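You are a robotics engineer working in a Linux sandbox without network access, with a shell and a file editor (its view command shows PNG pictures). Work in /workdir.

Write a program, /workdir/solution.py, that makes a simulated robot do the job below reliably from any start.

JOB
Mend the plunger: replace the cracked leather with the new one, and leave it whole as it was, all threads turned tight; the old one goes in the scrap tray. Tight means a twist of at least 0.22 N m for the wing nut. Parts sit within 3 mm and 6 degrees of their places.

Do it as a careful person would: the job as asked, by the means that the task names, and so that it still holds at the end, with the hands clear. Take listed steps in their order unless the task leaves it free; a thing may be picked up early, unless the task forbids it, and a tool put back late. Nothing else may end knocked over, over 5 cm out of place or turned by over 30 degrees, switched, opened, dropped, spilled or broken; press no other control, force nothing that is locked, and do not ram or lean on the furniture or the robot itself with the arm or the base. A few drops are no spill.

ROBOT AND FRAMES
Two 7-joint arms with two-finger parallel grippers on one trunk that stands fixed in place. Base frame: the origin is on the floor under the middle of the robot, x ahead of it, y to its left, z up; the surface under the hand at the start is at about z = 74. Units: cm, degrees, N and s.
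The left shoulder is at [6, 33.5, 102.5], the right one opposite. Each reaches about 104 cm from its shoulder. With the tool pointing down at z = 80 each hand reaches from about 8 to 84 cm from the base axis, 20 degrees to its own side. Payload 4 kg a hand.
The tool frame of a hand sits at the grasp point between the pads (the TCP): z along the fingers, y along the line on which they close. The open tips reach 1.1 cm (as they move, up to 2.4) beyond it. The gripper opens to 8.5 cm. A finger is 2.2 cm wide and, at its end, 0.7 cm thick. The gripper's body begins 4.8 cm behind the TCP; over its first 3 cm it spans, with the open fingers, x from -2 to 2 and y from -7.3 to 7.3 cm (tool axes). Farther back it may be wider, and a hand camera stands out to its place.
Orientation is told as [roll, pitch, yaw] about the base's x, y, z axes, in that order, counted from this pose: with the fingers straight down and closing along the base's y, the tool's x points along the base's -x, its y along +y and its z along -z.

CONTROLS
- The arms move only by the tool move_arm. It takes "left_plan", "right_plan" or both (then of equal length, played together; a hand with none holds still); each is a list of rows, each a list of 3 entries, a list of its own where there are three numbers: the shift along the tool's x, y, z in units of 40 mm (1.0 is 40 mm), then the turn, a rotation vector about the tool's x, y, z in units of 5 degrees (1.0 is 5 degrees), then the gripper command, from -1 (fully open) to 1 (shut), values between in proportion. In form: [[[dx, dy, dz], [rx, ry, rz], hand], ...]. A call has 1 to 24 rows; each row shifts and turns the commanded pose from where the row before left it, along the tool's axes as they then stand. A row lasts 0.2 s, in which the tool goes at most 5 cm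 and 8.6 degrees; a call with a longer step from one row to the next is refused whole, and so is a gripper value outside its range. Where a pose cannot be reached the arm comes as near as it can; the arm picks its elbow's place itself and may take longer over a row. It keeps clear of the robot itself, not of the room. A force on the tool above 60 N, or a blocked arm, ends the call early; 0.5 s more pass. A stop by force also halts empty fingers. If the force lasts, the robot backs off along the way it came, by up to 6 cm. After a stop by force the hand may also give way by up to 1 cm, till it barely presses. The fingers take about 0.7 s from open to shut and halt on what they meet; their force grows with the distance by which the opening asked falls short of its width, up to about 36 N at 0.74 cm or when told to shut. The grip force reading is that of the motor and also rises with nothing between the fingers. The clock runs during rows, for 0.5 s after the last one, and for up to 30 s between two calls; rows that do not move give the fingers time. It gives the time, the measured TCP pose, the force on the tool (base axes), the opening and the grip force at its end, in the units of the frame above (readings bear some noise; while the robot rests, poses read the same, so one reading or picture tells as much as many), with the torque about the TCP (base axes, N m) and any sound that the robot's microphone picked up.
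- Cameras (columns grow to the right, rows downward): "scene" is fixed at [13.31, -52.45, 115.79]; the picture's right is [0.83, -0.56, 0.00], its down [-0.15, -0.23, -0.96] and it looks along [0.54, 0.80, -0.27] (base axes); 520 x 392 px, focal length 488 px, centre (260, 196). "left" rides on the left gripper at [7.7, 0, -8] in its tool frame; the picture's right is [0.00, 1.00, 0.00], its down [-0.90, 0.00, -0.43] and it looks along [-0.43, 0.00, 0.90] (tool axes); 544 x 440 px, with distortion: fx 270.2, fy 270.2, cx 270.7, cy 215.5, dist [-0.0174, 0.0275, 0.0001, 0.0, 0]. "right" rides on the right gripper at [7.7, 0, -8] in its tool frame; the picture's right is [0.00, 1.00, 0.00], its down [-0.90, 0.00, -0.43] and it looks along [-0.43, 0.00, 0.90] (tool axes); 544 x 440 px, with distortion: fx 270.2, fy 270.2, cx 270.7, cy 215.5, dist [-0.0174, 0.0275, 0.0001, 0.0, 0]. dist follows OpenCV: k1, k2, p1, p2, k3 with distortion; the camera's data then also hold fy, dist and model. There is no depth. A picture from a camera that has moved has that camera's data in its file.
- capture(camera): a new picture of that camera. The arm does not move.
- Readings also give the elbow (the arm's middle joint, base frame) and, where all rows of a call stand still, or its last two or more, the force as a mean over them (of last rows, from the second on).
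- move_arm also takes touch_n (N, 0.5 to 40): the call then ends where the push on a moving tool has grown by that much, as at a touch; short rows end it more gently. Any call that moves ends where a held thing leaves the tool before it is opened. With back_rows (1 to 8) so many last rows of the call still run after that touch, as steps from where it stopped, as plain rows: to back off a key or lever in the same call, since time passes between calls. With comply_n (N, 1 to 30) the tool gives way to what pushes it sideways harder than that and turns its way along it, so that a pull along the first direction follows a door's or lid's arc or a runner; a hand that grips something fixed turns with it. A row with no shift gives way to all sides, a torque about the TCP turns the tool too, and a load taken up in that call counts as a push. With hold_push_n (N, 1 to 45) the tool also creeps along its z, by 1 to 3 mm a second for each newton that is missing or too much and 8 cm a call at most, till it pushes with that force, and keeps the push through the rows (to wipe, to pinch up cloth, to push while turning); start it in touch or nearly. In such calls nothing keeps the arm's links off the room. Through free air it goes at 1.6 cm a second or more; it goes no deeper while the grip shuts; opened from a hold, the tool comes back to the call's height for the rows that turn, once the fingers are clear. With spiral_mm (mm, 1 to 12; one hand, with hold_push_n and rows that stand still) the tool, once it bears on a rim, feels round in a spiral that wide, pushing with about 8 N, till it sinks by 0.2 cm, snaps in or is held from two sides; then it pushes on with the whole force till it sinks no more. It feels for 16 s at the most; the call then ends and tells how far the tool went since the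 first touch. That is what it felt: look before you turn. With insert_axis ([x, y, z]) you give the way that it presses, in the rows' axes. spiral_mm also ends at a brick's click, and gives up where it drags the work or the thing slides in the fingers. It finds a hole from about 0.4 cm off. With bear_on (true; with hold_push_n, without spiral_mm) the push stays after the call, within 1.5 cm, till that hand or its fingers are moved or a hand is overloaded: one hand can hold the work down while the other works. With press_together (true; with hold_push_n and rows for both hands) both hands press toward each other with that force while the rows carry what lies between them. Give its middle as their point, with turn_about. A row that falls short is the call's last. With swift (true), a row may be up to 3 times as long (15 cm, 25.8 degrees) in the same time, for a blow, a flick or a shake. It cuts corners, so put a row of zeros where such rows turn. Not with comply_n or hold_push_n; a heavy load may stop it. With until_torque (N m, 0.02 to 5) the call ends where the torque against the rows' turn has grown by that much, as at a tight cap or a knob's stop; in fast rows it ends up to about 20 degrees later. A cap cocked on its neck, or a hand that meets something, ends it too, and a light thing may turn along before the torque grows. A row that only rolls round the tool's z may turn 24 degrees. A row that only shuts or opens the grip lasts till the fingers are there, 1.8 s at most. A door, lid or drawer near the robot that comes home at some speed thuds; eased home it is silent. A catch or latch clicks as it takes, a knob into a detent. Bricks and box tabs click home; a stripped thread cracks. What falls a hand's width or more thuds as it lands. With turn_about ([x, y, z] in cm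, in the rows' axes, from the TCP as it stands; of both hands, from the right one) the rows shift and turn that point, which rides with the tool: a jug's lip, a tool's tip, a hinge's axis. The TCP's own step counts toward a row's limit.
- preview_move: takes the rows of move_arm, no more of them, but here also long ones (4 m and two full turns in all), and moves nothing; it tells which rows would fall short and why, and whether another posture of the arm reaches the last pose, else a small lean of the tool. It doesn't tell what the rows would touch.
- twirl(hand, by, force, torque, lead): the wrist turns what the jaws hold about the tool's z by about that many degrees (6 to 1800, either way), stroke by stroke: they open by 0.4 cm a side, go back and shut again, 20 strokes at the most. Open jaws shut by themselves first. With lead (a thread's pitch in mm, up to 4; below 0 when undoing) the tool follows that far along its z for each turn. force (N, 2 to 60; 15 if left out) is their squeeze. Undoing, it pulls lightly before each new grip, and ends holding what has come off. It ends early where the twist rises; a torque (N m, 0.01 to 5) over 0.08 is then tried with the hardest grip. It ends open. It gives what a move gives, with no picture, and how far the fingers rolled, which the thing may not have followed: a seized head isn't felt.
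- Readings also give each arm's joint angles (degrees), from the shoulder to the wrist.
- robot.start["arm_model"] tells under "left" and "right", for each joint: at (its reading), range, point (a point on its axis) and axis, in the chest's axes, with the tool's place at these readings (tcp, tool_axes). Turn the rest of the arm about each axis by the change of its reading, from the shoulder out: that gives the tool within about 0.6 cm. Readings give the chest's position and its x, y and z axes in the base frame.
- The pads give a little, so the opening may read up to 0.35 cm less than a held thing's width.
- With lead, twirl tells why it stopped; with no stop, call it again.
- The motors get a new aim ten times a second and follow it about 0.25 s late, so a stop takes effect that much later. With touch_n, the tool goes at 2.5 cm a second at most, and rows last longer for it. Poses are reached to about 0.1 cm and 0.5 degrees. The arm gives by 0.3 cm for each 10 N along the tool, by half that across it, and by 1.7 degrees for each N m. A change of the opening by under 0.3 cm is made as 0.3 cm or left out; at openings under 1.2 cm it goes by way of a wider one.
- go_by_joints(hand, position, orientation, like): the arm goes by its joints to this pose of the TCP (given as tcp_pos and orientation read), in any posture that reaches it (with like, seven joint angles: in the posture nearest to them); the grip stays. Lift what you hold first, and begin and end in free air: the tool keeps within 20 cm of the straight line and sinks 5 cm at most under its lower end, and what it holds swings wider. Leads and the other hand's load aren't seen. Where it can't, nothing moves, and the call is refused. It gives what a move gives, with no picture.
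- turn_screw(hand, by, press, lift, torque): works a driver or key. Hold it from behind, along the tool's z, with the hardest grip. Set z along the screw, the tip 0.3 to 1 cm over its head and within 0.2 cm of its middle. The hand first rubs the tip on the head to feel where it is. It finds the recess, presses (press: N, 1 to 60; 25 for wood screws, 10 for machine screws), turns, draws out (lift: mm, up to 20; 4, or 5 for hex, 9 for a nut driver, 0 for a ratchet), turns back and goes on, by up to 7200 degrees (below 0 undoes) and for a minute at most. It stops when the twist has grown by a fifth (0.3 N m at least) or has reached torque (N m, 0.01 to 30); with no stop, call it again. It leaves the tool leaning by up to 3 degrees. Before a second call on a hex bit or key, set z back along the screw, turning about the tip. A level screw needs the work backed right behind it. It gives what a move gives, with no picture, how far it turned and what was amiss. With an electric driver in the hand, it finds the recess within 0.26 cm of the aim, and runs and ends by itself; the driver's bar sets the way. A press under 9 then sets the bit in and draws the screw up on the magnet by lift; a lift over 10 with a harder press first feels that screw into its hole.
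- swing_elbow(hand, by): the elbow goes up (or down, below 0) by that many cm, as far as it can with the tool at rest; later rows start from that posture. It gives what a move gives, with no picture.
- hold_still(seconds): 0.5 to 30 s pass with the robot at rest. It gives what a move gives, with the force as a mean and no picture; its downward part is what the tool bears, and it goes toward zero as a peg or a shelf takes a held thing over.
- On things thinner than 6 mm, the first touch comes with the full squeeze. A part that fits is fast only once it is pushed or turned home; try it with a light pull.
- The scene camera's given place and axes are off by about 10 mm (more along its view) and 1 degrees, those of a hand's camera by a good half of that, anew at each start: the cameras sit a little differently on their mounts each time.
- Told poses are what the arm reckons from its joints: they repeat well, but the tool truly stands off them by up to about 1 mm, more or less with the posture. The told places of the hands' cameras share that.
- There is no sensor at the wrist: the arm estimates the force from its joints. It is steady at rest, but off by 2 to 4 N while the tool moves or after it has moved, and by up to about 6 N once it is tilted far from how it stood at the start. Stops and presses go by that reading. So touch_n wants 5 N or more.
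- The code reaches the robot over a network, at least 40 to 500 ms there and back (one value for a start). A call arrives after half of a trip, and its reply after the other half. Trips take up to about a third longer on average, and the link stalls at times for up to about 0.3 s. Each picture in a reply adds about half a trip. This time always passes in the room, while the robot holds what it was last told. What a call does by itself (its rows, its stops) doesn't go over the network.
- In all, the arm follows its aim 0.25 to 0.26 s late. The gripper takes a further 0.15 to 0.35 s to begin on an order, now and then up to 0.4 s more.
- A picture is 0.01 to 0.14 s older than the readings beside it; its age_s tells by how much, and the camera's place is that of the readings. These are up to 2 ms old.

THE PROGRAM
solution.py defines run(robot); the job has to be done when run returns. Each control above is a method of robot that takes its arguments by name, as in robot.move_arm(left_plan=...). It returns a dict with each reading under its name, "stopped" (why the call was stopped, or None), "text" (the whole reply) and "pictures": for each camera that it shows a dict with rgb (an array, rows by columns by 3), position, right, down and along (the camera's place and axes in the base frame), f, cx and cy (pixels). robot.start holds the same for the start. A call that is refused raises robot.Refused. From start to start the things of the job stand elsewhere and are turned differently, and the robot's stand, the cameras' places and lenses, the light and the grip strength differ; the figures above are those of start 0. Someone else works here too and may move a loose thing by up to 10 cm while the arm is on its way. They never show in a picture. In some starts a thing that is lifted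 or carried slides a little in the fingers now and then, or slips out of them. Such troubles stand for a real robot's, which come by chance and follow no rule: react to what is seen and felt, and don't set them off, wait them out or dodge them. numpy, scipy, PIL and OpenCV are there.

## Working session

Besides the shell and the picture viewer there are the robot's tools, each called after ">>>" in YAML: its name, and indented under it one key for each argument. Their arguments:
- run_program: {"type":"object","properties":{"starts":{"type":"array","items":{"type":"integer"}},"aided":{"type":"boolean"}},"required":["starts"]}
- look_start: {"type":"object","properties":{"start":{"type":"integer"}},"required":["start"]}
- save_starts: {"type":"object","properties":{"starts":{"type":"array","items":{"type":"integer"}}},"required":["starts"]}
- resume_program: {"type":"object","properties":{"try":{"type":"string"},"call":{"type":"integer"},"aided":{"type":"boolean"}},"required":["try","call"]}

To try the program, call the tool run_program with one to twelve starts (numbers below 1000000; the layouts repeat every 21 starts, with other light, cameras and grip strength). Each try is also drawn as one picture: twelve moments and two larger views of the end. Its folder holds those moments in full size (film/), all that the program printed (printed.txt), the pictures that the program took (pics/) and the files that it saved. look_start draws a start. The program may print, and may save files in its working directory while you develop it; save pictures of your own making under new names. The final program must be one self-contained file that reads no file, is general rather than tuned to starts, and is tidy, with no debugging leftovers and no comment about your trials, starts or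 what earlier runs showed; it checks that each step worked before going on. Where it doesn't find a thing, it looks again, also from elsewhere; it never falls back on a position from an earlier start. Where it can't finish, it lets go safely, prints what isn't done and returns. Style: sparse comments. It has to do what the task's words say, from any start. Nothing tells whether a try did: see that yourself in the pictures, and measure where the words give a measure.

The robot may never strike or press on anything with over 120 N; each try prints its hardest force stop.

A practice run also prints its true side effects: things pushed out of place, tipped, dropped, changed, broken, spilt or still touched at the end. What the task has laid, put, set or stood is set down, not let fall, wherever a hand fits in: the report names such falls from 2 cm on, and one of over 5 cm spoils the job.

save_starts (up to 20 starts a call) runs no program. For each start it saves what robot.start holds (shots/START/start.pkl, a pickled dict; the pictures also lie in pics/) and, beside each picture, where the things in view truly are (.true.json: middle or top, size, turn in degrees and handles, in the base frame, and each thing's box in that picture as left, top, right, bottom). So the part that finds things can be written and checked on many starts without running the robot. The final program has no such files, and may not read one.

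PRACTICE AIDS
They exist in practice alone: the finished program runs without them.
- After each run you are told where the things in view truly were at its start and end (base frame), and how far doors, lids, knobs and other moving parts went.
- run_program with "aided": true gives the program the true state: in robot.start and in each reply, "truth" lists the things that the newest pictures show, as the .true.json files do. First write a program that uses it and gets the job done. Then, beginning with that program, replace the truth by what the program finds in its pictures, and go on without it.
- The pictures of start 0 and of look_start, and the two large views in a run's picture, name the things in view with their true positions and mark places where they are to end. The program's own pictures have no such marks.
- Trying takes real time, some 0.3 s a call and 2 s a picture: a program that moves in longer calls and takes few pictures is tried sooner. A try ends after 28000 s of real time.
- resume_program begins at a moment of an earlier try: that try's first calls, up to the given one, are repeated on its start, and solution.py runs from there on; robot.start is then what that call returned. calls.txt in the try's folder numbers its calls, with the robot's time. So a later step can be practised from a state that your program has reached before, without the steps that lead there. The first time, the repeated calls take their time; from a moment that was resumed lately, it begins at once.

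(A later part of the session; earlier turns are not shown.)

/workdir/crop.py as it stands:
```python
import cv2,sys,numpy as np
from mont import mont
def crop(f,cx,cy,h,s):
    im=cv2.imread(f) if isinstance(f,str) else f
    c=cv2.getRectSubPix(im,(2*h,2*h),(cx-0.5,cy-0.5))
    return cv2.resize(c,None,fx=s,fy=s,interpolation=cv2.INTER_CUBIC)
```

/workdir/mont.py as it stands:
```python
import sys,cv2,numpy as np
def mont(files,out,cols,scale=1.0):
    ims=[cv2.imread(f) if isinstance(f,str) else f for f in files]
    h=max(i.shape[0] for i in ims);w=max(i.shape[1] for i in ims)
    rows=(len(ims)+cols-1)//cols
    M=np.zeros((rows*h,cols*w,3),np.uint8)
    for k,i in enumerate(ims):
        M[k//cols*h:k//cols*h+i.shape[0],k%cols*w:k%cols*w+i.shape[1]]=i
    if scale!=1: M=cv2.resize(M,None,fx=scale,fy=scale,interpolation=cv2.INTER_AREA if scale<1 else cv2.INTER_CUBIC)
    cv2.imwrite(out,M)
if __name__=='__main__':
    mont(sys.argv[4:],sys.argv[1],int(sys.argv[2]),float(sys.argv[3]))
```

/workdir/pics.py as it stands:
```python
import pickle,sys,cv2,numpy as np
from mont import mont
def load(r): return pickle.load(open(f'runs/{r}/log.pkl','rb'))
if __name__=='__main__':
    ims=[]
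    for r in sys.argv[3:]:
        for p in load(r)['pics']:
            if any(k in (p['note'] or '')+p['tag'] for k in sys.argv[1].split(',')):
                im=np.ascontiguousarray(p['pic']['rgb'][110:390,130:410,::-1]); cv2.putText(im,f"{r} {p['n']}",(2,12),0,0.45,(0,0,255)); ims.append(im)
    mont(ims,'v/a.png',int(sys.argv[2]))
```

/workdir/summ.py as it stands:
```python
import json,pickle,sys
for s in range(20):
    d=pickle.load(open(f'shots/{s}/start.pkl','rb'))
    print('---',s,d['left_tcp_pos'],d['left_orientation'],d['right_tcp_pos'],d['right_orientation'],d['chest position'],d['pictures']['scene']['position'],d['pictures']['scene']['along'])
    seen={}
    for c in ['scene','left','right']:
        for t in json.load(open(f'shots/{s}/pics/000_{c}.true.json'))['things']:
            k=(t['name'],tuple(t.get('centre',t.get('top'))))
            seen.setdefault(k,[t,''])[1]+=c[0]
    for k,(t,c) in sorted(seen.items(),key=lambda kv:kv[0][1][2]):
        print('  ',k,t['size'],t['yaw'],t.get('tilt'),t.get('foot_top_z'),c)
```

```bash
cd /workdir && python -c "
import pickle,numpy as np
np.set_printoptions(suppress=True,precision=2,linewidth=200)
L=pickle.load(open('runs/018_start5/log.pkl','rb'))
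for p in L['pics']:
    print(p['n'],p['note'],p['cam'],p['now'][p['cam']+'_tcp_pos'],p['now'][p['cam']+'_orientation'],p['now'][p['cam']+'_width'])
p=L['pics'][0]
print({k:v for k,v in p['pic'].items() if k!='rgb'})
for t in p['truth']: print(t)
print({k:v for k,v in L['start']['pictures']['scene'].items() if k!='rgb'})
"; python summ.py | grep -v "cracked\|follower\|nylon\|spacer" | cut -c1-170 | head -130
```

```text
6 overview right [56.01, -17.95, 99.94] [-0.2, -0.1, -5.3] 8.52
8 cal right [64.02, -10.09, 94.93] [-0.1, 0.0, -0.1] 8.52
10 cal right [68.05, -10.07, 91.48] [-0.2, 0.1, -5.0] 8.52
12 cal right [68.1, -10.09, 91.51] [-0.2, 0.0, -95.0] 8.52
14 cal right [68.1, -10.09, 91.43] [0.0, 0.0, 174.7] 8.52
16 cal right [68.04, -10.11, 91.47] [0.0, 0.0, 85.0] 8.52
61 held wing nut right [67.99, -10.01, 91.94] [-0.2, 0.2, -0.3] 3.99
68 stack nylon guide disc right [67.99, -9.98, 92.43] [-0.4, -0.1, 0.1] 6.87
75 held nylon guide disc right [68.01, -9.97, 91.12] [-0.3, -0.2, 0.1] 5.19
82 stack plunger follower right [68.03, -10.01, 92.48] [-0.1, 0.0, 0.1] 3.39
87 held plunger follower right [68.03, -9.96, 92.79] [-0.1, 0.0, 0.2] 2.4
94 stack cracked leather right [67.98, -10.02, 92.47] [-0.1, 0.0, -0.3] 7.44
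99 held cracked leather right [68.0, -9.95, 91.19] [0.0, 0.0, -0.3] 5.67
106 table new leather right [70.61, -24.1, 92.44] [0.3, 0.1, -13.6] 8.52
108 table new leather right [70.64, -24.02, 80.97] [0.2, 0.0, -13.6] 8.52
113 held new leather right [70.55, -23.98, 77.61] [0.1, 0.0, -13.6] 5.16
118 held new leather right [68.01, -10.02, 90.86] [-0.1, 0.1, -0.2] 5.16
122 stack new leather right [67.95, -9.99, 92.55] [-0.1, 0.2, -0.2] 7.23
125 table plunger follower right [52.99, -9.94, 81.0] [-0.1, 0.1, -0.2] 8.52
130 held plunger follower right [53.06, -9.89, 79.21] [-0.1, -0.1, -0.1] 2.4
135 held plunger follower right [67.96, -9.98, 92.45] [0.0, -0.1, -0.1] 2.4
139 stack plunger follower right [67.91, -9.97, 92.54] [-0.1, -0.1, -0.1] 3.45
142 table nylon guide disc right [52.99, -19.94, 80.99] [-0.1, 0.1, -5.9] 8.49
147 held nylon guide disc right [52.98, -19.9, 77.63] [-0.1, 0.1, -5.9] 5.19
152 held nylon guide disc right [68.02, -10.01, 90.9] [0.3, 0.1, -0.2] 5.19
156 stack nylon guide disc right [67.96, -10.01, 92.52] [0.3, 0.1, -0.2] 6.81
158 table wing nut right [53.09, -30.01, 92.54] [0.1, -0.3, -17.6] 8.52
160 table wing nut right [53.14, -30.06, 80.94] [0.0, -0.2, -17.6] 8.52
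165 held wing nut right [53.08, -30.07, 78.26] [0.0, -0.2, -17.7] 3.99
170 held wing nut right [68.01, -10.01, 91.55] [0.0, -0.1, -0.4] 3.99
199 stack wing nut right [67.98, -9.96, 92.51] [0.1, 0.5, -39.8] 5.43
202 cal tray left [68.99, 16.89, 99.98] [0.1, -0.1, 29.9] 8.52
204 cal tray left [69.01, 16.94, 85.94] [0.1, -0.1, 29.9] 8.52
206 cal tray left [69.01, 16.93, 85.96] [-0.3, -0.3, 119.7] 8.52
208 cal tray left [69.03, 16.91, 92.01] [0.1, 0.2, -150.2] 8.52
210 cal tray left [69.04, 16.95, 85.92] [0.1, 0.3, -60.0] 8.52
215 table cracked leather left [52.92, 0.01, 80.98] [0.1, -0.3, 0.2] 8.52
223 held cracked leather left [52.88, 0.04, 91.19] [0.1, -0.3, 0.2] 5.13
229 table cracked leather left [68.97, 17.0, 92.55] [-0.2, 0.1, 7.0] 7.41
{'position': array([ 48.37, -17.25, 107.85]), 'right': array([ 0.09,  1.  , -0.  ]), 'down': array([ 0.9 , -0.08,  0.43]), 'along': array([ 0.43, -0.04, -0.9 ]), 'f': 270.2, 'cx': 270.7, 'cy': 215.5, 'fy': 270.2, 'dist': array([-0.02,  0.03,  0.  ,  0.  ,  0.  ]), 'model': 'radial', 'age_s': 0.028}
{'name': 'new leather', 'centre': [68.0, -10.0, 81.3], 'size': [5.7, 5.7, 1.6], 'yaw': -90.0, 'tilt': 180, 'foot_top_z': [80.5, 82.1]}
{'name': 'plunger spacer', 'centre': [68.0, -10.0, 82.8], 'size': [4.7, 4.7, 1.4], 'yaw': -90.0, 'tilt': 0, 'foot_top_z': [82.1, 83.5]}
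{'name': 'new leather', 'centre': [70.6, -24.0, 74.8], 'size': [5.7, 5.7, 1.6], 'yaw': 35.0, 'tilt': 0, 'foot_top_z': [74.0, 75.6]}
{'name': 'plunger follower', 'centre': [68.0, -10.0, 85.0], 'size': [4.6, 4.6, 2.3], 'yaw': -90.0, 'tilt': 0, 'foot_top_z': [83.9, 86.2]}
{'name': 'nylon guide disc', 'centre': [68.0, -10.0, 86.6], 'size': [5.2, 5.2, 0.9], 'yaw': -90.0, 'tilt': 0, 'foot_top_z': [86.2, 87.1]}
{'name': 'wing nut', 'centre': [68.0, -10.0, 88.2], 'size': [4.0, 1.9, 2.3], 'yaw': -90.0, 'tilt': 0, 'foot_top_z': [87.1, 89.4]}
{'name': 'cracked leather', 'centre': [68.0, -10.0, 84.3], 'size': [5.7, 5.7, 1.6], 'yaw': -90.0, 'tilt': 0, 'foot_top_z': [83.5, 85.1]}
{'name': 'scrap', 'top': [69.0, 17.0, 74.4], 'size': [12.4, 10.4], 'yaw': -90.0}
{'name': 'plunger leaflet', 'centre': [88.7, -11.9, 87.3], 'size': [42.0, 19.3, 26.5], 'yaw': -84.0, 'tilt': 0, 'foot_top_z': [74.0, 100.5]}
{'position': array([ 23.24, -75.13, 108.97]), 'right': array([ 0.85, -0.52,  0.  ]), 'down': array([-0.09, -0.15, -0.98]), 'along': array([ 0.51,  0.84, -0.18]), 'f': 511.2, 'cx': 260.0, 'cy': 196.0, 'age_s': 0.06}
--- 0 [40.74, 21.28, 113.59] [0.0, 0.0, 0.0] [35.89, -11.32, 116.03] [0.0, -0.1, 0.0] [-0.0, -0.0, 102.48] [ 13.31 -52.45 115.79] [ 0.5351  0.8001 -0.271 ]
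   ('scrap', (59.0, 32.0, 74.4)) [12.4, 10.4] -90.0 None None slr
   ('new leather', (57.3, -6.0, 74.8)) [5.7, 5.7, 1.6] -173.0 0 [74.0, 75.6] slr
   ('scrap tray', (59.0, 32.0, 75.2)) [13.0, 11.0, 2.5] -90.0 0 [74.0, 76.5] slr
   ('new leather', (58.0, 5.0, 81.3)) [5.7, 5.7, 1.6] -90.0 180 [80.5, 82.1] slr
   ('wing nut', (58.0, 5.0, 88.2)) [4.0, 1.9, 2.3] -90.0 0 [87.1, 89.4] slr
--- 1 [44.13, 12.82, 113.66] [0.0, -0.1, 0.1] [40.36, -22.06, 117.8] [0.0, -0.1, 0.0] [0.0, 0.0, 102.48] [  29.52 -101.91  142.06] [ 0.2479  0.8622 -0.4418]
   ('scrap', (59.0, 17.0, 74.4)) [12.4, 10.4] -90.0 None None slr
   ('new leather', (62.3, -22.9, 74.8)) [5.7, 5.7, 1.6] 67.0 0 [74.0, 75.6] slr
   ('scrap tray', (59.0, 17.0, 75.2)) [13.0, 11.0, 2.5] -90.0 0 [74.0, 76.5] slr
   ('new leather', (58.0, -10.0, 81.3)) [5.7, 5.7, 1.6] -90.0 180 [80.5, 82.1] slr
   ('wing nut', (58.0, -10.0, 88.2)) [4.0, 1.9, 2.3] -90.0 0 [87.1, 89.4] slr
--- 2 [44.16, 12.76, 108.77] [0.0, 0.0, 0.0] [37.36, -26.86, 116.98] [0.1, 0.0, 0.0] [-0.0, 0.0, 102.49] [   0.76 -104.42  118.66] [ 0.526   0.8206 -0.2235]
   ('scrap', (69.0, 17.0, 74.4)) [12.4, 10.4] -90.0 None None slr
   ('new leather', (63.4, -33.5, 74.8)) [5.7, 5.7, 1.6] -40.0 0 [74.0, 75.6] slr
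   ('scrap tray', (69.0, 17.0, 75.2)) [13.0, 11.0, 2.5] -90.0 0 [74.0, 76.5] slr
   ('new leather', (68.0, -10.0, 81.3)) [5.7, 5.7, 1.6] -90.0 180 [80.5, 82.1] slr
   ('wing nut', (68.0, -10.0, 88.2)) [4.0, 1.9, 2.3] -90.0 0 [87.1, 89.4] slr
--- 3 [44.14, 12.64, 112.92] [0.0, 0.0, 0.0] [40.58, -21.73, 113.03] [0.0, 0.0, -0.1] [0.0, -0.02, 102.47] [ 21.24 -71.43 110.06] [ 0.3556  0.9161 -0.1852]
   ('scrap', (59.0, 17.0, 74.4)) [12.4, 10.4] -90.0 None None slr
   ('new leather', (46.4, -10.3, 74.8)) [5.7, 5.7, 1.6] 176.0 0 [74.0, 75.6] slr
   ('scrap tray', (59.0, 17.0, 75.2)) [13.0, 11.0, 2.5] -90.0 0 [74.0, 76.5] slr
   ('new leather', (58.0, -10.0, 81.3)) [5.7, 5.7, 1.6] -90.0 180 [80.5, 82.1] slr
   ('wing nut', (58.0, -10.0, 88.2)) [4.0, 1.9, 2.3] -90.0 0 [87.1, 89.4] slr
--- 4 [41.56, 19.69, 111.22] [0.0, 0.0, 0.0] [43.18, -15.9, 114.77] [0.0, 0.0, 0.0] [0.01, 0.0, 102.48] [  2.79 -52.83 109.5 ] [ 0.7031  0.6824 -0.2   ]
   ('scrap', (59.0, 32.0, 74.4)) [12.4, 10.4] -90.0 None None slr
   ('new leather', (60.7, -16.7, 74.8)) [5.7, 5.7, 1.6] -82.0 0 [74.0, 75.6] slr
   ('scrap tray', (59.0, 32.0, 75.2)) [13.0, 11.0, 2.5] -90.0 0 [74.0, 76.5] slr
   ('new leather', (58.0, 5.0, 81.3)) [5.7, 5.7, 1.6] -90.0 180 [80.5, 82.1] slr
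   ('wing nut', (58.0, 5.0, 88.2)) [4.0, 1.9, 2.3] -90.0 0 [87.1, 89.4] slr
--- 5 [36.47, 9.21, 115.57] [0.0, 0.0, 0.0] [39.29, -23.94, 111.88] [0.0, -0.1, 0.0] [0.02, 0.0, 102.48] [ 23.24 -75.13 108.97] [ 0.514   0.8393 -0.1773]
   ('scrap', (69.0, 17.0, 74.4)) [12.4, 10.4] -90.0 None None slr
   ('new leather', (70.6, -24.0, 74.8)) [5.7, 5.7, 1.6] 35.0 0 [74.0, 75.6] slr
   ('new leather', (68.0, -10.0, 81.3)) [5.7, 5.7, 1.6] -90.0 180 [80.5, 82.1] slr
   ('wing nut', (68.0, -10.0, 88.2)) [4.0, 1.9, 2.3] -90.0 0 [87.1, 89.4] slr
--- 6 [40.8, 21.19, 113.93] [0.0, 0.0, 0.0] [36.15, -10.54, 115.32] [0.0, 0.0, 0.0] [-0.01, -0.0, 102.47] [  8.5  -65.35 122.8 ] [ 0.603   0.7423 -0.2921]
   ('scrap', (59.0, 22.0, 74.4)) [12.4, 10.4] -90.0 None None slr
   ('new leather', (56.3, 7.1, 74.8)) [5.7, 5.7, 1.6] -110.0 0 [74.0, 75.6] slr
   ('scrap tray', (59.0, 22.0, 75.2)) [13.0, 11.0, 2.5] -90.0 0 [74.0, 76.5] slr
   ('new leather', (58.0, -5.0, 81.3)) [5.7, 5.7, 1.6] -90.0 180 [80.5, 82.1] slr
   ('wing nut', (58.0, -5.0, 88.2)) [4.0, 1.9, 2.3] -90.0 0 [87.1, 89.4] slr
--- 7 [43.78, 14.0, 109.29] [0.0, 0.0, 0.0] [41.93, -18.87, 113.58] [0.0, -0.1, 0.0] [-0.0, 0.0, 102.49] [ 15.07 -61.52 109.59] [ 0.5433  0.8248 -0.1565]
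   ('scrap', (59.0, 17.0, 74.4)) [12.4, 10.4] -90.0 None None slr
   ('new leather', (71.5, -9.9, 74.8)) [5.7, 5.7, 1.6] -33.0 0 [74.0, 75.6] slr
   ('scrap tray', (59.0, 17.0, 75.2)) [13.0, 11.0, 2.5] -90.0 0 [74.0, 76.5] slr
   ('new leather', (58.0, -10.0, 81.3)) [5.7, 5.7, 1.6] -90.0 180 [80.5, 82.1] slr
   ('wing nut', (58.0, -10.0, 88.2)) [4.0, 1.9, 2.3] -90.0 0 [87.1, 89.4] slr
--- 8 [34.63, 14.72, 116.16] [0.0, 0.0, 0.1] [46.63, -27.86, 109.08] [0.1, 0.0, 0.0] [0.01, 0.01, 102.48] [ 13.78 -73.04 111.3 ] [ 0.5955  0.7714 -0.2246]
   ('scrap', (69.0, 17.0, 74.4)) [12.4, 10.4] -90.0 None None slr
   ('new leather', (63.4, -22.3, 74.8)) [5.7, 5.7, 1.6] 84.0 0 [74.0, 75.6] slr
   ('new leather', (68.0, -10.0, 81.3)) [5.7, 5.7, 1.6] -90.0 180 [80.5, 82.1] slr
   ('wing nut', (68.0, -10.0, 88.2)) [4.0, 1.9, 2.3] -90.0 0 [87.1, 89.4] slr
--- 9 [37.88, 26.09, 112.54] [0.0, 0.0, 0.1] [43.0, -16.14, 108.05] [0.0, -0.1, 0.1] [-0.01, 0.02, 102.46] [ 25.81  81.36 109.54] [ 0.4181 -0.8776 -0.2344]
   ('scrap', (64.0, 32.0, 74.4)) [12.4, 10.4] -90.0 None None slr
   ('new leather', (62.4, -10.8, 74.8)) [5.7, 5.7, 1.6] 99.0 0 [74.0, 75.6] slr
   ('new leather', (63.0, 5.0, 81.3)) [5.7, 5.7, 1.6] -90.0 180 [80.5, 82.1] slr
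   ('wing nut', (63.0, 5.0, 88.2)) [4.0, 1.9, 2.3] -90.0 0 [87.1, 89.4] slr
--- 10 [42.72, 16.99, 112.2] [0.0, 0.0, 0.0] [42.46, -17.69, 110.98] [0.1, -0.1, 0.0] [0.02, 0.0, 102.47] [  4.75 -92.16 118.41] [ 0.5044  0.8352 -0.2191]
   ('scrap', (69.0, 22.0, 74.4)) [12.4, 10.4] -90.0 None None slr
   ('new leather', (65.3, -20.2, 74.8)) [5.7, 5.7, 1.6] 86.0 0 [74.0, 75.6] slr
   ('new leather', (68.0, -5.0, 81.3)) [5.7, 5.7, 1.6] -90.0 180 [80.5, 82.1] slr
   ('wing nut', (68.0, -5.0, 88.2)) [4.0, 1.9, 2.3] -90.0 0 [87.1, 89.4] slr
--- 11 [35.43, 12.64, 116.92] [0.0, 0.0, 0.1] [40.5, -21.71, 111.5] [0.0, 0.0, 0.0] [0.01, 0.0, 102.5] [ 11.63 -72.65 124.59] [ 0.534   0.7596 -0.3713]
   ('scrap', (59.0, 17.0, 74.4)) [12.4, 10.4] -90.0 None None slr
   ('new leather', (52.9, -23.2, 74.8)) [5.7, 5.7, 1.6] -51.0 0 [74.0, 75.6] slr
   ('new leather', (58.0, -10.0, 81.3)) [5.7, 5.7, 1.6] -90.0 180 [80.5, 82.1] slr
   ('wing nut', (58.0, -10.0, 88.2)) [4.0, 1.9, 2.3] -90.0 0 [87.1, 89.4] slr
--- 12 [42.9, 16.53, 114.69] [0.0, 0.0, 0.0] [43.44, -15.02, 113.61] [0.1, 0.1, 0.0] [-0.01, -0.01, 102.48] [  9.54 -56.6  116.19] [ 0.601   0.7422 -0.2964]
   ('scrap', (59.0, 22.0, 74.4)) [12.4, 10.4] -90.0 None None slr
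   ('new leather', (62.5, -15.2, 74.8)) [5.7, 5.7, 1.6] 151.0 0 [74.0, 75.6] slr
   ('scrap tray', (59.0, 22.0, 75.2)) [13.0, 11.0, 2.5] -90.0 0 [74.0, 76.5] slr
   ('new leather', (58.0, -5.0, 81.3)) [5.7, 5.7, 1.6] -90.0 180 [80.5, 82.1] slr
   ('wing nut', (58.0, -5.0, 88.2)) [4.0, 1.9, 2.3] -90.0 0 [87.1, 89.4] slr
--- 13 [36.0, 11.07, 114.89] [0.0, 0.0, 0.1] [41.44, -20.12, 108.98] [-0.1, -0.1, 0.1] [-0.01, -0.0, 102.47] [  37.5  -106.85  132.69] [ 0.183   0.9176 -0.353 ]
   ('scrap', (64.0, 22.0, 74.4)) [12.4, 10.4] -90.0 None None slr
   ('new leather', (56.3, -20.4, 74.8)) [5.7, 5.7, 1.6] -25.0 0 [74.0, 75.6] slr
   ('new leather', (63.0, -5.0, 81.3)) [5.7, 5.7, 1.6] -90.0 180 [80.5, 82.1] slr
   ('wing nut', (63.0, -5.0, 88.2)) [4.0, 1.9, 2.3] -90.0 0 [87.1, 89.4] slr
--- 14 [44.76, 10.59, 107.27] [0.0, 0.0, 0.0] [33.43, -17.13, 117.88] [0.0, 0.0, 0.1] [0.01, -0.01, 102.48] [ -1.44 -96.16 141.41] [ 0.5289  0.7469 -0.403 ]
   ('scrap', (69.0, 17.0, 74.4)) [12.4, 10.4] -90.0 None None slr
   ('new leather', (64.5, -28.0, 74.8)) [5.7, 5.7, 1.6] -24.0 0 [74.0, 75.6] slr
   ('scrap tray', (69.0, 17.0, 75.2)) [13.0, 11.0, 2.5] -90.0 0 [74.0, 76.5] slr
   ('new leather', (68.0, -10.0, 81.3)) [5.7, 5.7, 1.6] -90.0 180 [80.5, 82.1] slr
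   ('wing nut', (68.0, -10.0, 88.2)) [4.0, 1.9, 2.3] -90.0 0 [87.1, 89.4] slr
--- 15 [40.59, 21.65, 113.14] [0.0, 0.0, 0.1] [41.48, -19.79, 114.19] [0.1, -0.1, 0.1] [-0.0, 0.0, 102.47] [ 31.71 -65.39 120.38] [ 0.3402  0.8866 -0.3134]
   ('scrap', (59.0, 22.0, 74.4)) [12.4, 10.4] -90.0 None None slr
   ('new leather', (70.8, -9.4, 74.8)) [5.7, 5.7, 1.6] 4.0 0 [74.0, 75.6] slr
   ('scrap tray', (59.0, 22.0, 75.2)) [13.0, 11.0, 2.5] -90.0 0 [74.0, 76.5] slr
   ('new leather', (58.0, -5.0, 81.3)) [5.7, 5.7, 1.6] -90.0 180 [80.5, 82.1] slr
   ('wing nut', (58.0, -5.0, 88.2)) [4.0, 1.9, 2.3] -90.0 0 [87.1, 89.4] slr
--- 16 [43.19, 15.88, 113.55] [0.0, 0.0, 0.1] [48.82, -23.93, 107.0] [0.0, 0.0, 0.1] [0.0, -0.01, 102.46] [ 12.48 -58.54 121.86] [ 0.5781  0.7129 -0.3971]
   ('scrap', (64.0, 17.0, 74.4)) [12.4, 10.4] -90.0 None None slr
   ('new leather', (57.2, -21.4, 74.8)) [5.7, 5.7, 1.6] -35.0 0 [74.0, 75.6] slr
   ('scrap tray', (64.0, 17.0, 75.2)) [13.0, 11.0, 2.5] -90.0 0 [74.0, 76.5] slr
   ('new leather', (63.0, -10.0, 81.3)) [5.7, 5.7, 1.6] -90.0 180 [80.5, 82.1] slr
   ('wing nut', (63.0, -10.0, 88.2)) [4.0, 1.9, 2.3] -90.0 0 [87.1, 89.4] slr
--- 17 [39.69, 23.32, 109.73] [0.0, 0.1, 0.1] [43.71, -14.3, 113.65] [0.0, 0.0, 0.0] [0.01, -0.0, 102.49] [ 25.22 -65.07 114.33] [ 0.419   0.8694 -0.262 ]
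   ('scrap', (64.0, 27.0, 74.4)) [12.4, 10.4] -90.0 None None slr
   ('new leather', (66.0, -17.4, 74.8)) [5.7, 5.7, 1.6] -72.0 0 [74.0, 75.6] slr
   ('scrap tray', (64.0, 27.0, 75.2)) [13.0, 11.0, 2.5] -90.0 0 [74.0, 76.5] slr
   ('new leather', (63.0, 0.0, 81.3)) [5.7, 5.7, 1.6] -90.0 180 [80.5, 82.1] slr
   ('wing nut', (63.0, 0.0, 88.2)) [4.0, 1.9, 2.3] -90.0 0 [87.1, 89.4] slr
--- 18 [44.3, 12.13, 109.06] [0.0, 0.0, 0.0] [44.57, -31.18, 109.25] [0.0, 0.0, -0.1] [0.01, 0.02, 102.48] [ 11.49  54.75 111.27] [ 0.5015 -0.8188 -0.2794]
   ('scrap', (59.0, 12.0, 74.4)) [12.4, 10.4] -90.0 None None slr
   ('new leather', (59.0, -35.8, 74.8)) [5.7, 5.7, 1.6] 27.0 0 [74.0, 75.6] slr
   ('scrap tray', (59.0, 12.0, 75.2)) [13.0, 11.0, 2.5] -90.0 0 [74.0, 76.5] slr
   ('new leather', (58.0, -15.0, 81.3)) [5.7, 5.7, 1.6] -90.0 180 [80.5, 82.1] slr
   ('wing nut', (58.0, -15.0, 88.2)) [4.0, 1.9, 2.3] -90.0 0 [87.1, 89.4] slr
--- 19 [39.26, 23.84, 110.42] [0.1, 0.0, 0.0] [37.38, -4.59, 111.64] [0.1, 0.0, -0.1] [-0.0, -0.0, 102.48] [   6.19 -104.52  113.78] [ 0.4123  0.8991 -0.1474]
   ('scrap', (59.0, 32.0, 74.4)) [12.4, 10.4] -90.0 None None slr
   ('new leather', (41.2, 3.0, 74.8)) [5.7, 5.7, 1.6] 174.0 0 [74.0, 75.6] slr
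   ('scrap tray', (59.0, 32.0, 75.2)) [13.0, 11.0, 2.5] -90.0 0 [74.0, 76.5] slr
   ('new leather', (58.0, 5.0, 81.3)) [5.7, 5.7, 1.6] -90.0 180 [80.5, 82.1] slr
   ('wing nut', (58.0, 5.0, 88.2)) [4.0, 1.9, 2.3] -90.0 0 [87.1, 89.4] slr
```

```bash
cd /workdir && python -c "
from pics import *
ims=[]
for r in ['017_start1','018_start2','018_start3','018_start5','018_start6','018_start7','018_start9']:
    p=load(r)['pics'][0]; ims.append(p['pic']['rgb'][:,:,::-1])
mont(ims,'v/a.png',3,0.9)
"
```

```text
(no output)
```

View /workdir/v/a.png

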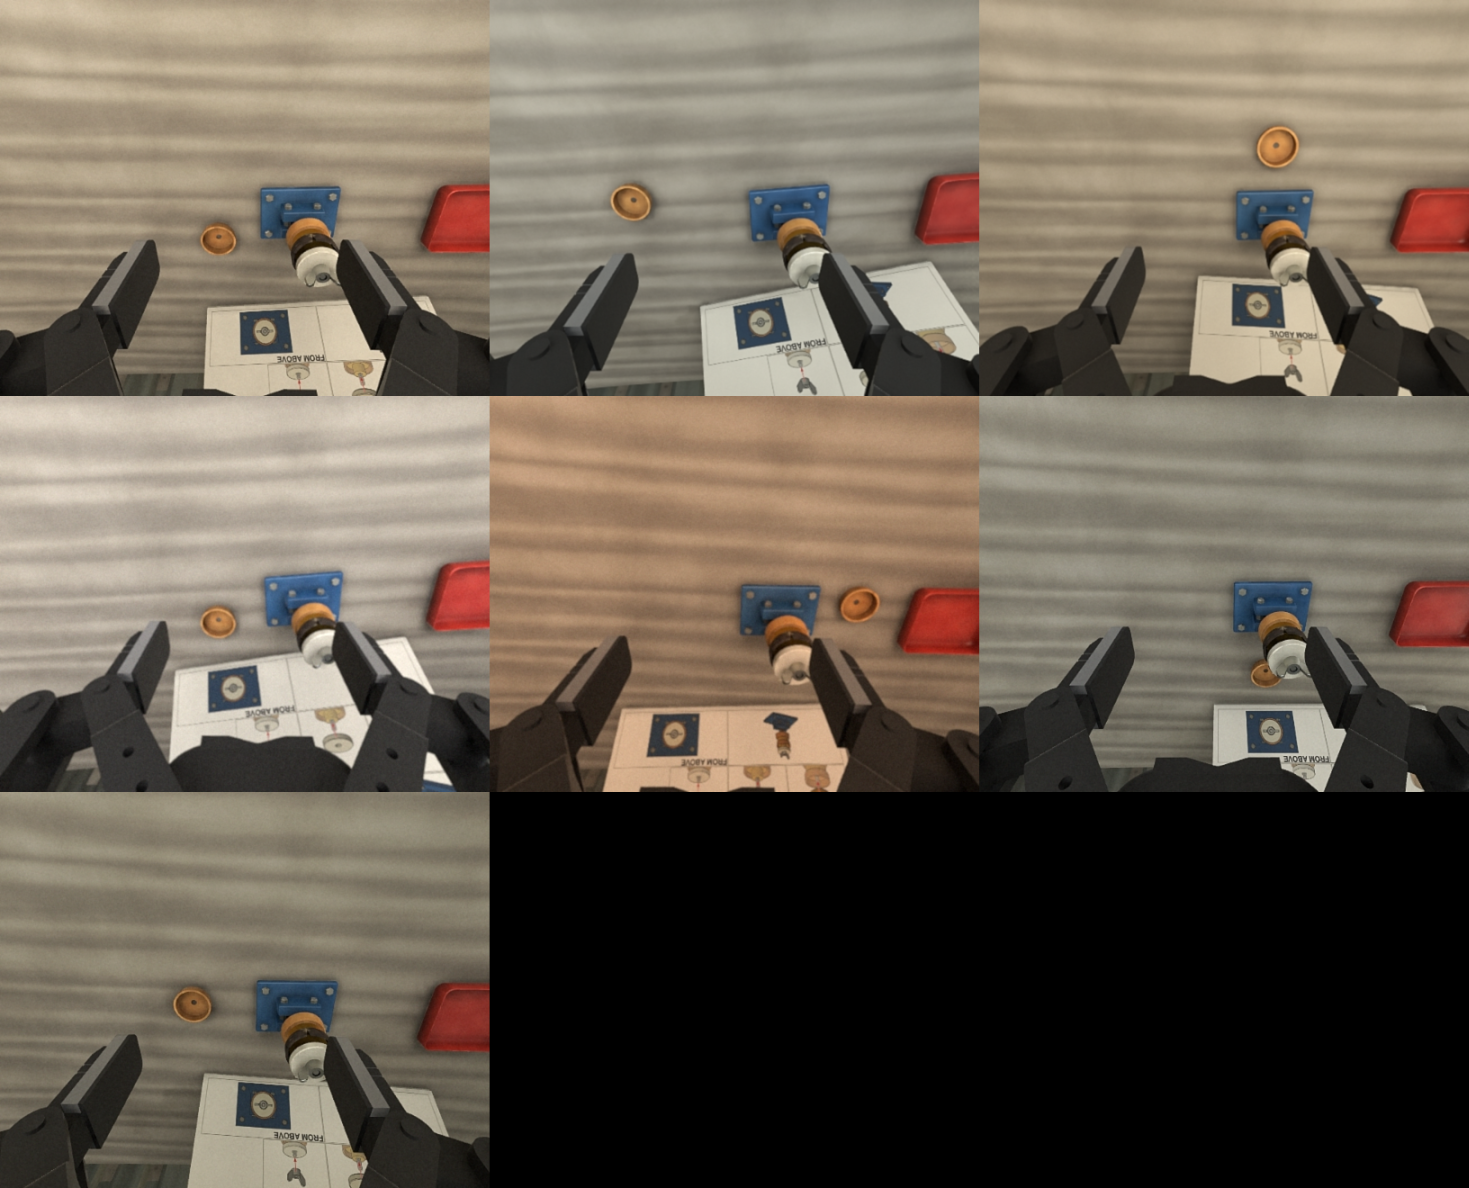

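```bash
cd /workdir && python -c "
from pics import *
ims=[]
for r in ['018_start2','018_start6']:
    for p in load(r)['pics'][1:4]: ims.append(p['pic']['rgb'][:,:,::-1])
mont(ims,'v/b.png',3,1)
"; python pics.py "table" 6 018_start5 018_start9 017_start1
```

```text
(no output)
```

View /workdir/v/b.png

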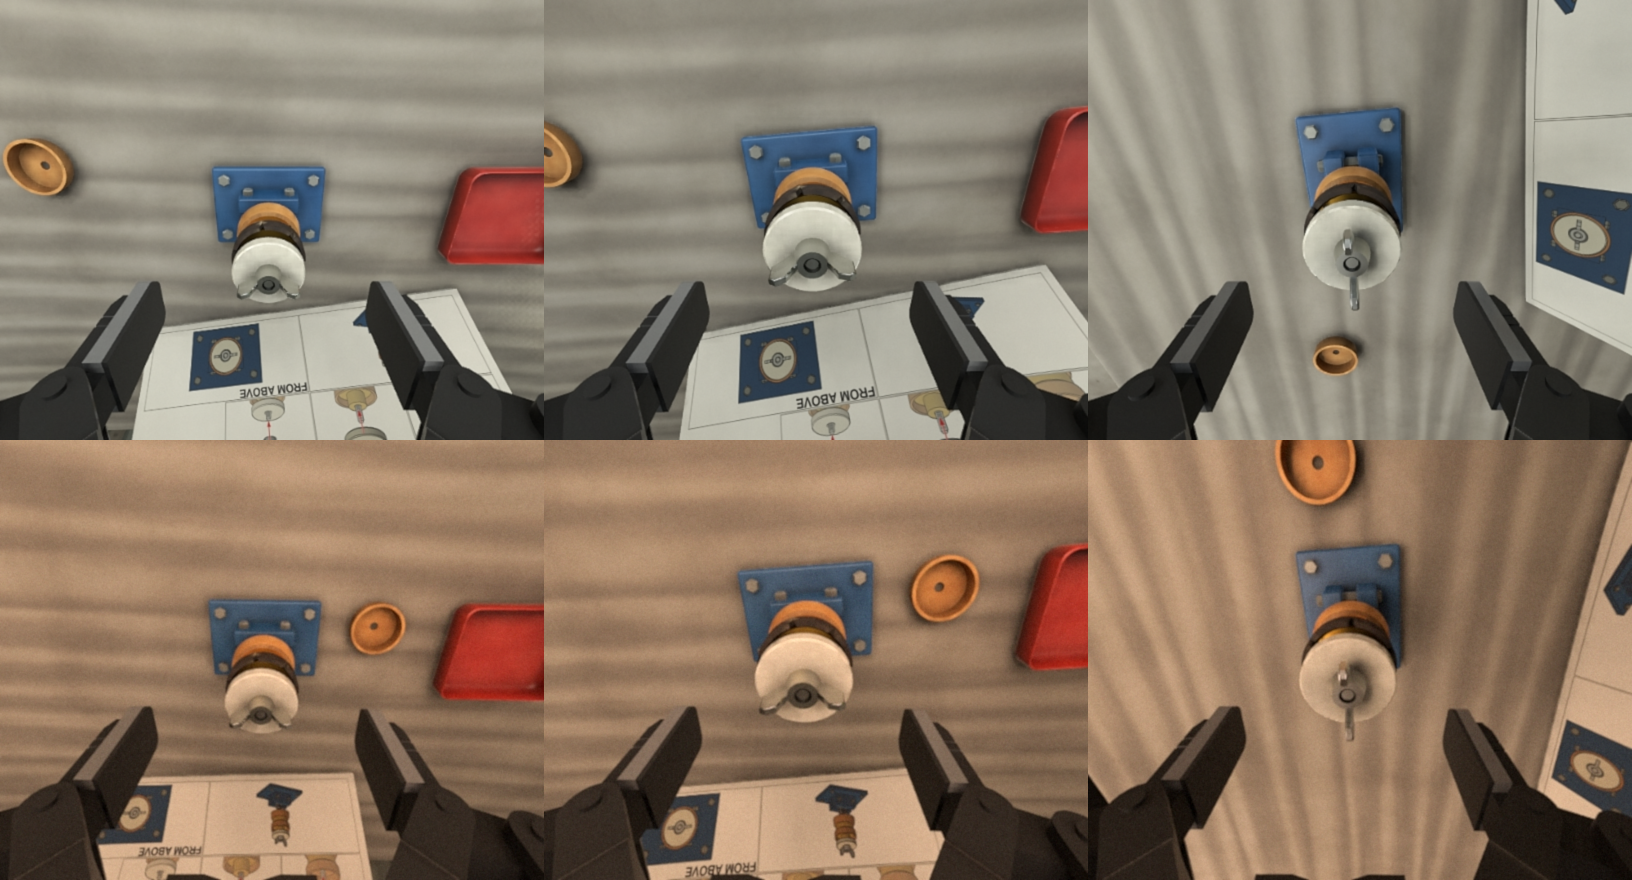

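View /workdir/v/a.png

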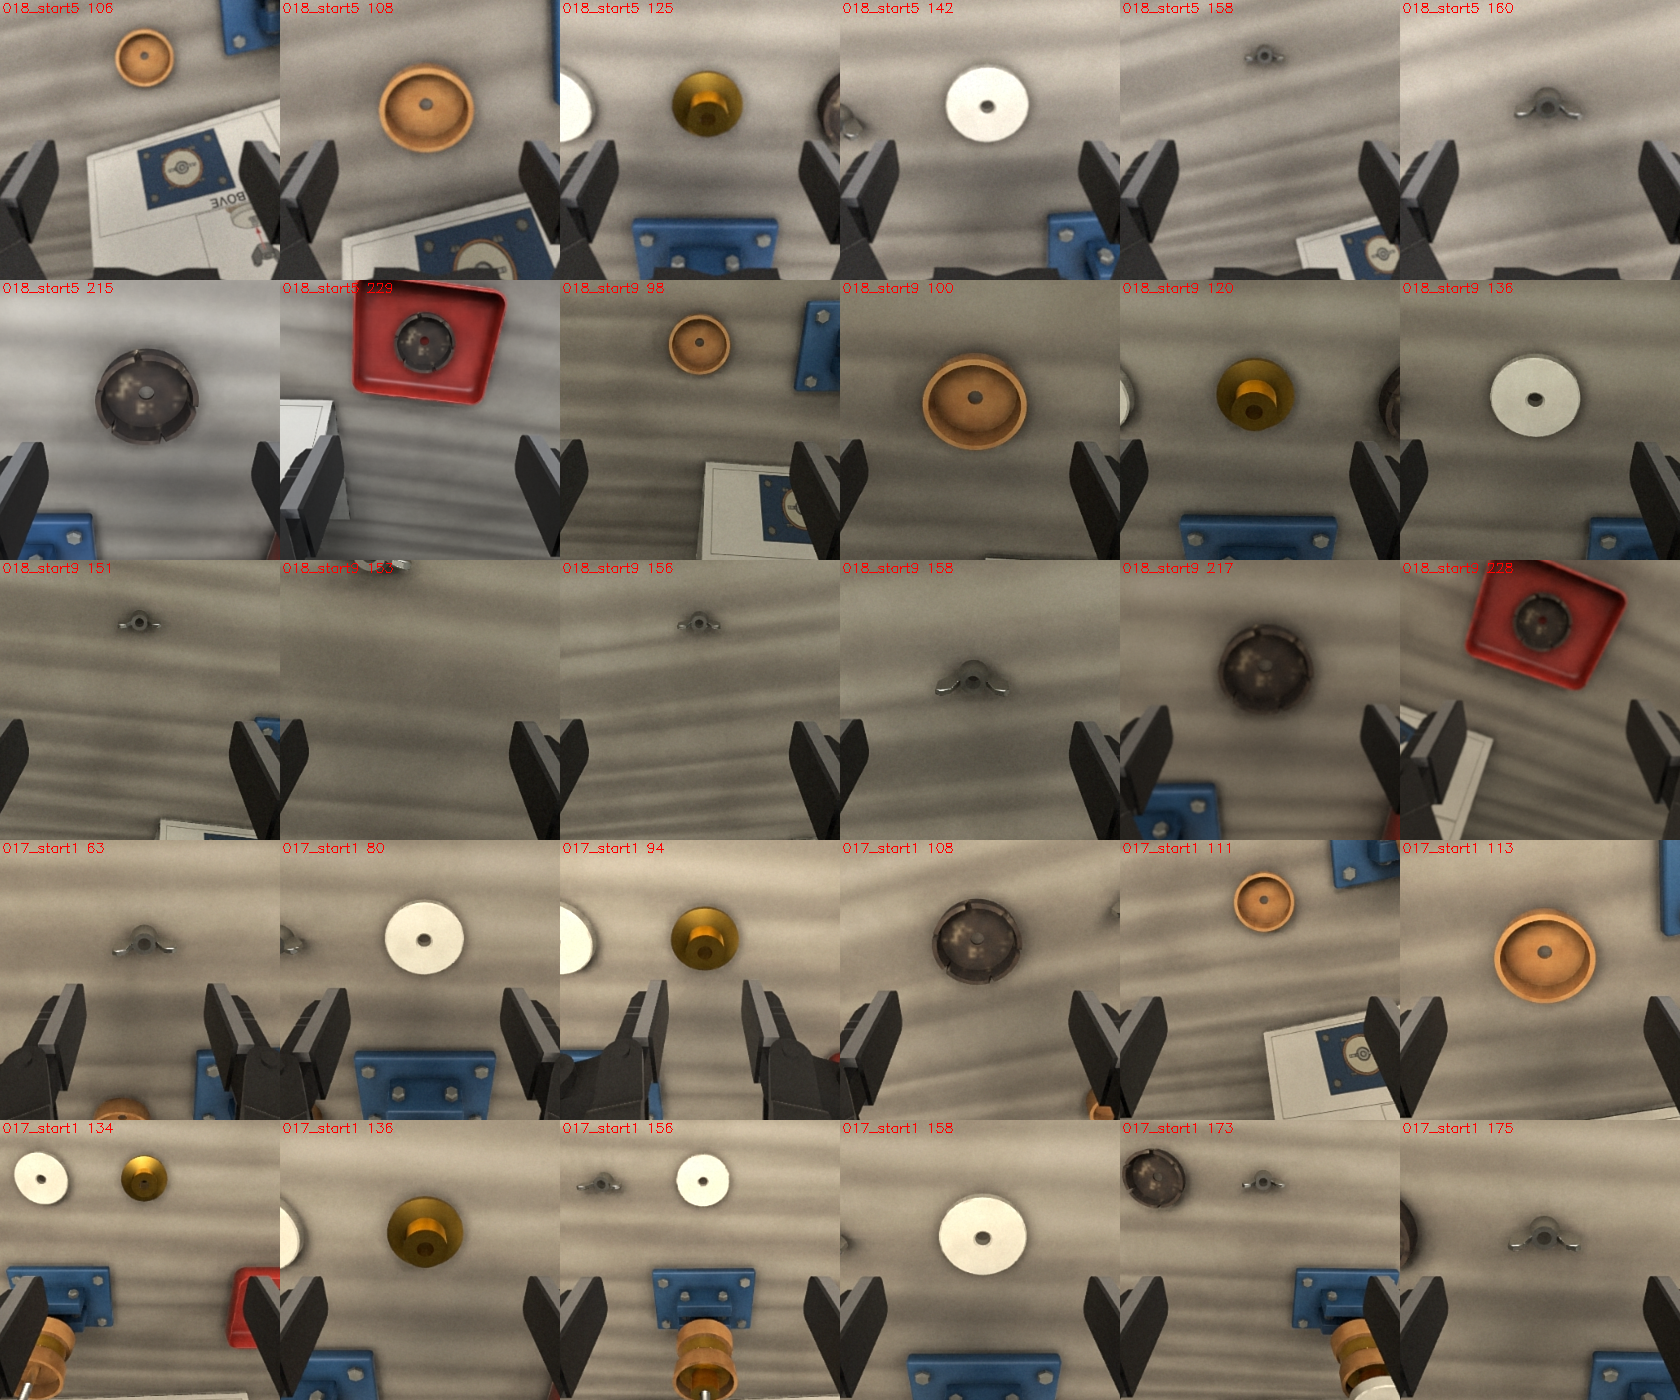

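```bash
cd /workdir && python -c "
import pickle,numpy as np
from scipy.spatial.transform import Rotation
np.set_printoptions(suppress=True,precision=4,linewidth=200)
D=np.diag([-1.,1,-1])
for s in range(20):
    d=pickle.load(open(f'shots/{s}/start.pkl','rb'))
    for c in ['right']:
        p=d['pictures'][c]; A=Rotation.from_euler('xyz',d[c+'_orientation'],degrees=True).as_matrix()@D
        print(s,p['rgb'].shape,p['f'],p['fy'],p['cx'],p['cy'],p['dist'],p['model'],A.T@(p['position']-d[c+'_tcp_pos']),A.T@p['along'])
"
python -c "
from pics import *
from crop import crop
L={p['n']:p for p in load('018_start9')['pics']}
M={p['n']:p for p in load('017_start1')['pics']}
ims=[crop(np.ascontiguousarray(L[n]['pic']['rgb'][:,:,::-1]),265,228,60,4) for n in (100,120,136,158)]
ims+=[crop(np.ascontiguousarray(M[n]['pic']['rgb'][:,:,::-1]),270,222,60,4) for n in (108,136)]
mont(ims,'v/a.png',3)
"
```

```text
0 (440, 544, 3) 270.2 270.2 270.7 215.5 [-0.0174  0.0275  0.0001  0.      0.    ] radial [ 7.6562 -0.02   -7.9234] [-0.4296  0.      0.903 ]
1 (440, 544, 3) 270.2 270.2 270.7 215.5 [-0.0174  0.0275  0.0001  0.      0.    ] radial [ 7.6562  0.     -7.8934] [-0.4296  0.003   0.9031]
2 (440, 544, 3) 270.2 270.2 270.7 215.5 [-0.0174  0.0275  0.0001  0.      0.    ] radial [ 7.68    0.0138 -7.91  ] [-0.4318  0.0005  0.902 ]
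3 (440, 544, 3) 270.2 270.2 270.7 215.5 [-0.0174  0.0275  0.0001  0.      0.    ] radial [ 7.66    0.0166 -7.94  ] [-0.4308 -0.0002  0.9024]
4 (440, 544, 3) 270.2 270.2 270.7 215.5 [-0.0174  0.0275  0.0001  0.      0.    ] radial [ 7.66  0.   -7.91] [-0.4307  0.0016  0.9025]
5 (440, 544, 3) 270.2 270.2 270.7 215.5 [-0.0174  0.0275  0.0001  0.      0.    ] radial [ 7.6562 -0.01   -7.9134] [-0.4306 -0.0012  0.9026]
6 (440, 544, 3) 270.2 270.2 270.7 215.5 [-0.0174  0.0275  0.0001  0.      0.    ] radial [ 7.68  0.   -7.91] [-0.4309  0.0007  0.9024]
7 (440, 544, 3) 270.2 270.2 270.7 215.5 [-0.0174  0.0275  0.0001  0.      0.    ] radial [ 7.6962 -0.01   -7.9134] [-0.4306 -0.0009  0.9026]
8 (440, 544, 3) 270.2 270.2 270.7 215.5 [-0.0174  0.0275  0.0001  0.      0.    ] radial [ 7.65   -0.0262 -7.9101] [-0.4311 -0.0029  0.9023]
9 (440, 544, 3) 270.2 270.2 270.7 215.5 [-0.0174  0.0275  0.0001  0.      0.    ] radial [ 7.6463 -0.0566 -7.9234] [-0.4307  0.0023  0.9026]
10 (440, 544, 3) 270.2 270.2 270.7 215.5 [-0.0174  0.0275  0.0001  0.      0.    ] radial [ 7.6862  0.0138 -7.9134] [-0.4305 -0.0002  0.9027]
11 (440, 544, 3) 270.2 270.2 270.7 215.5 [-0.0174  0.0275  0.0001  0.      0.    ] radial [ 7.68 -0.05 -7.92] [-0.4307  0.0004  0.9025]
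12 (440, 544, 3) 270.2 270.2 270.7 215.5 [-0.0174  0.0275  0.0001  0.      0.    ] radial [ 7.6738 -0.0362 -7.8967] [-0.43    0.      0.9029]
13 (440, 544, 3) 270.2 270.2 270.7 215.5 [-0.0174  0.0275  0.0001  0.      0.    ] radial [ 7.6762  0.0096 -7.9134] [-0.4309  0.0012  0.9024]
14 (440, 544, 3) 270.2 270.2 270.7 215.5 [-0.0174  0.0275  0.0001  0.      0.    ] radial [ 7.66   -0.0066 -7.93  ] [-0.4292 -0.0012  0.9031]
15 (440, 544, 3) 270.2 270.2 270.7 215.5 [-0.0174  0.0275  0.0001  0.      0.    ] radial [ 7.6763 -0.0328 -7.9135] [-0.4295  0.0007  0.9032]
16 (440, 544, 3) 270.2 270.2 270.7 215.5 [-0.0174  0.0275  0.0001  0.      0.    ] radial [ 7.66    0.0134 -7.92  ] [-0.4302 -0.0014  0.9028]
17 (440, 544, 3) 270.2 270.2 270.7 215.5 [-0.0174  0.0275  0.0001  0.      0.    ] radial [ 7.67 -0.02 -7.93] [-0.4304  0.0001  0.9026]
18 (440, 544, 3) 270.2 270.2 270.7 215.5 [-0.0174  0.0275  0.0001  0.      0.    ] radial [ 7.67    0.0066 -7.92  ] [-0.4306 -0.0005  0.9025]
19 (440, 544, 3) 270.2 270.2 270.7 215.5 [-0.0174  0.0275  0.0001  0.      0.    ] radial [ 7.67   -0.0195 -7.93  ] [-0.4304  0.001   0.9026]
```

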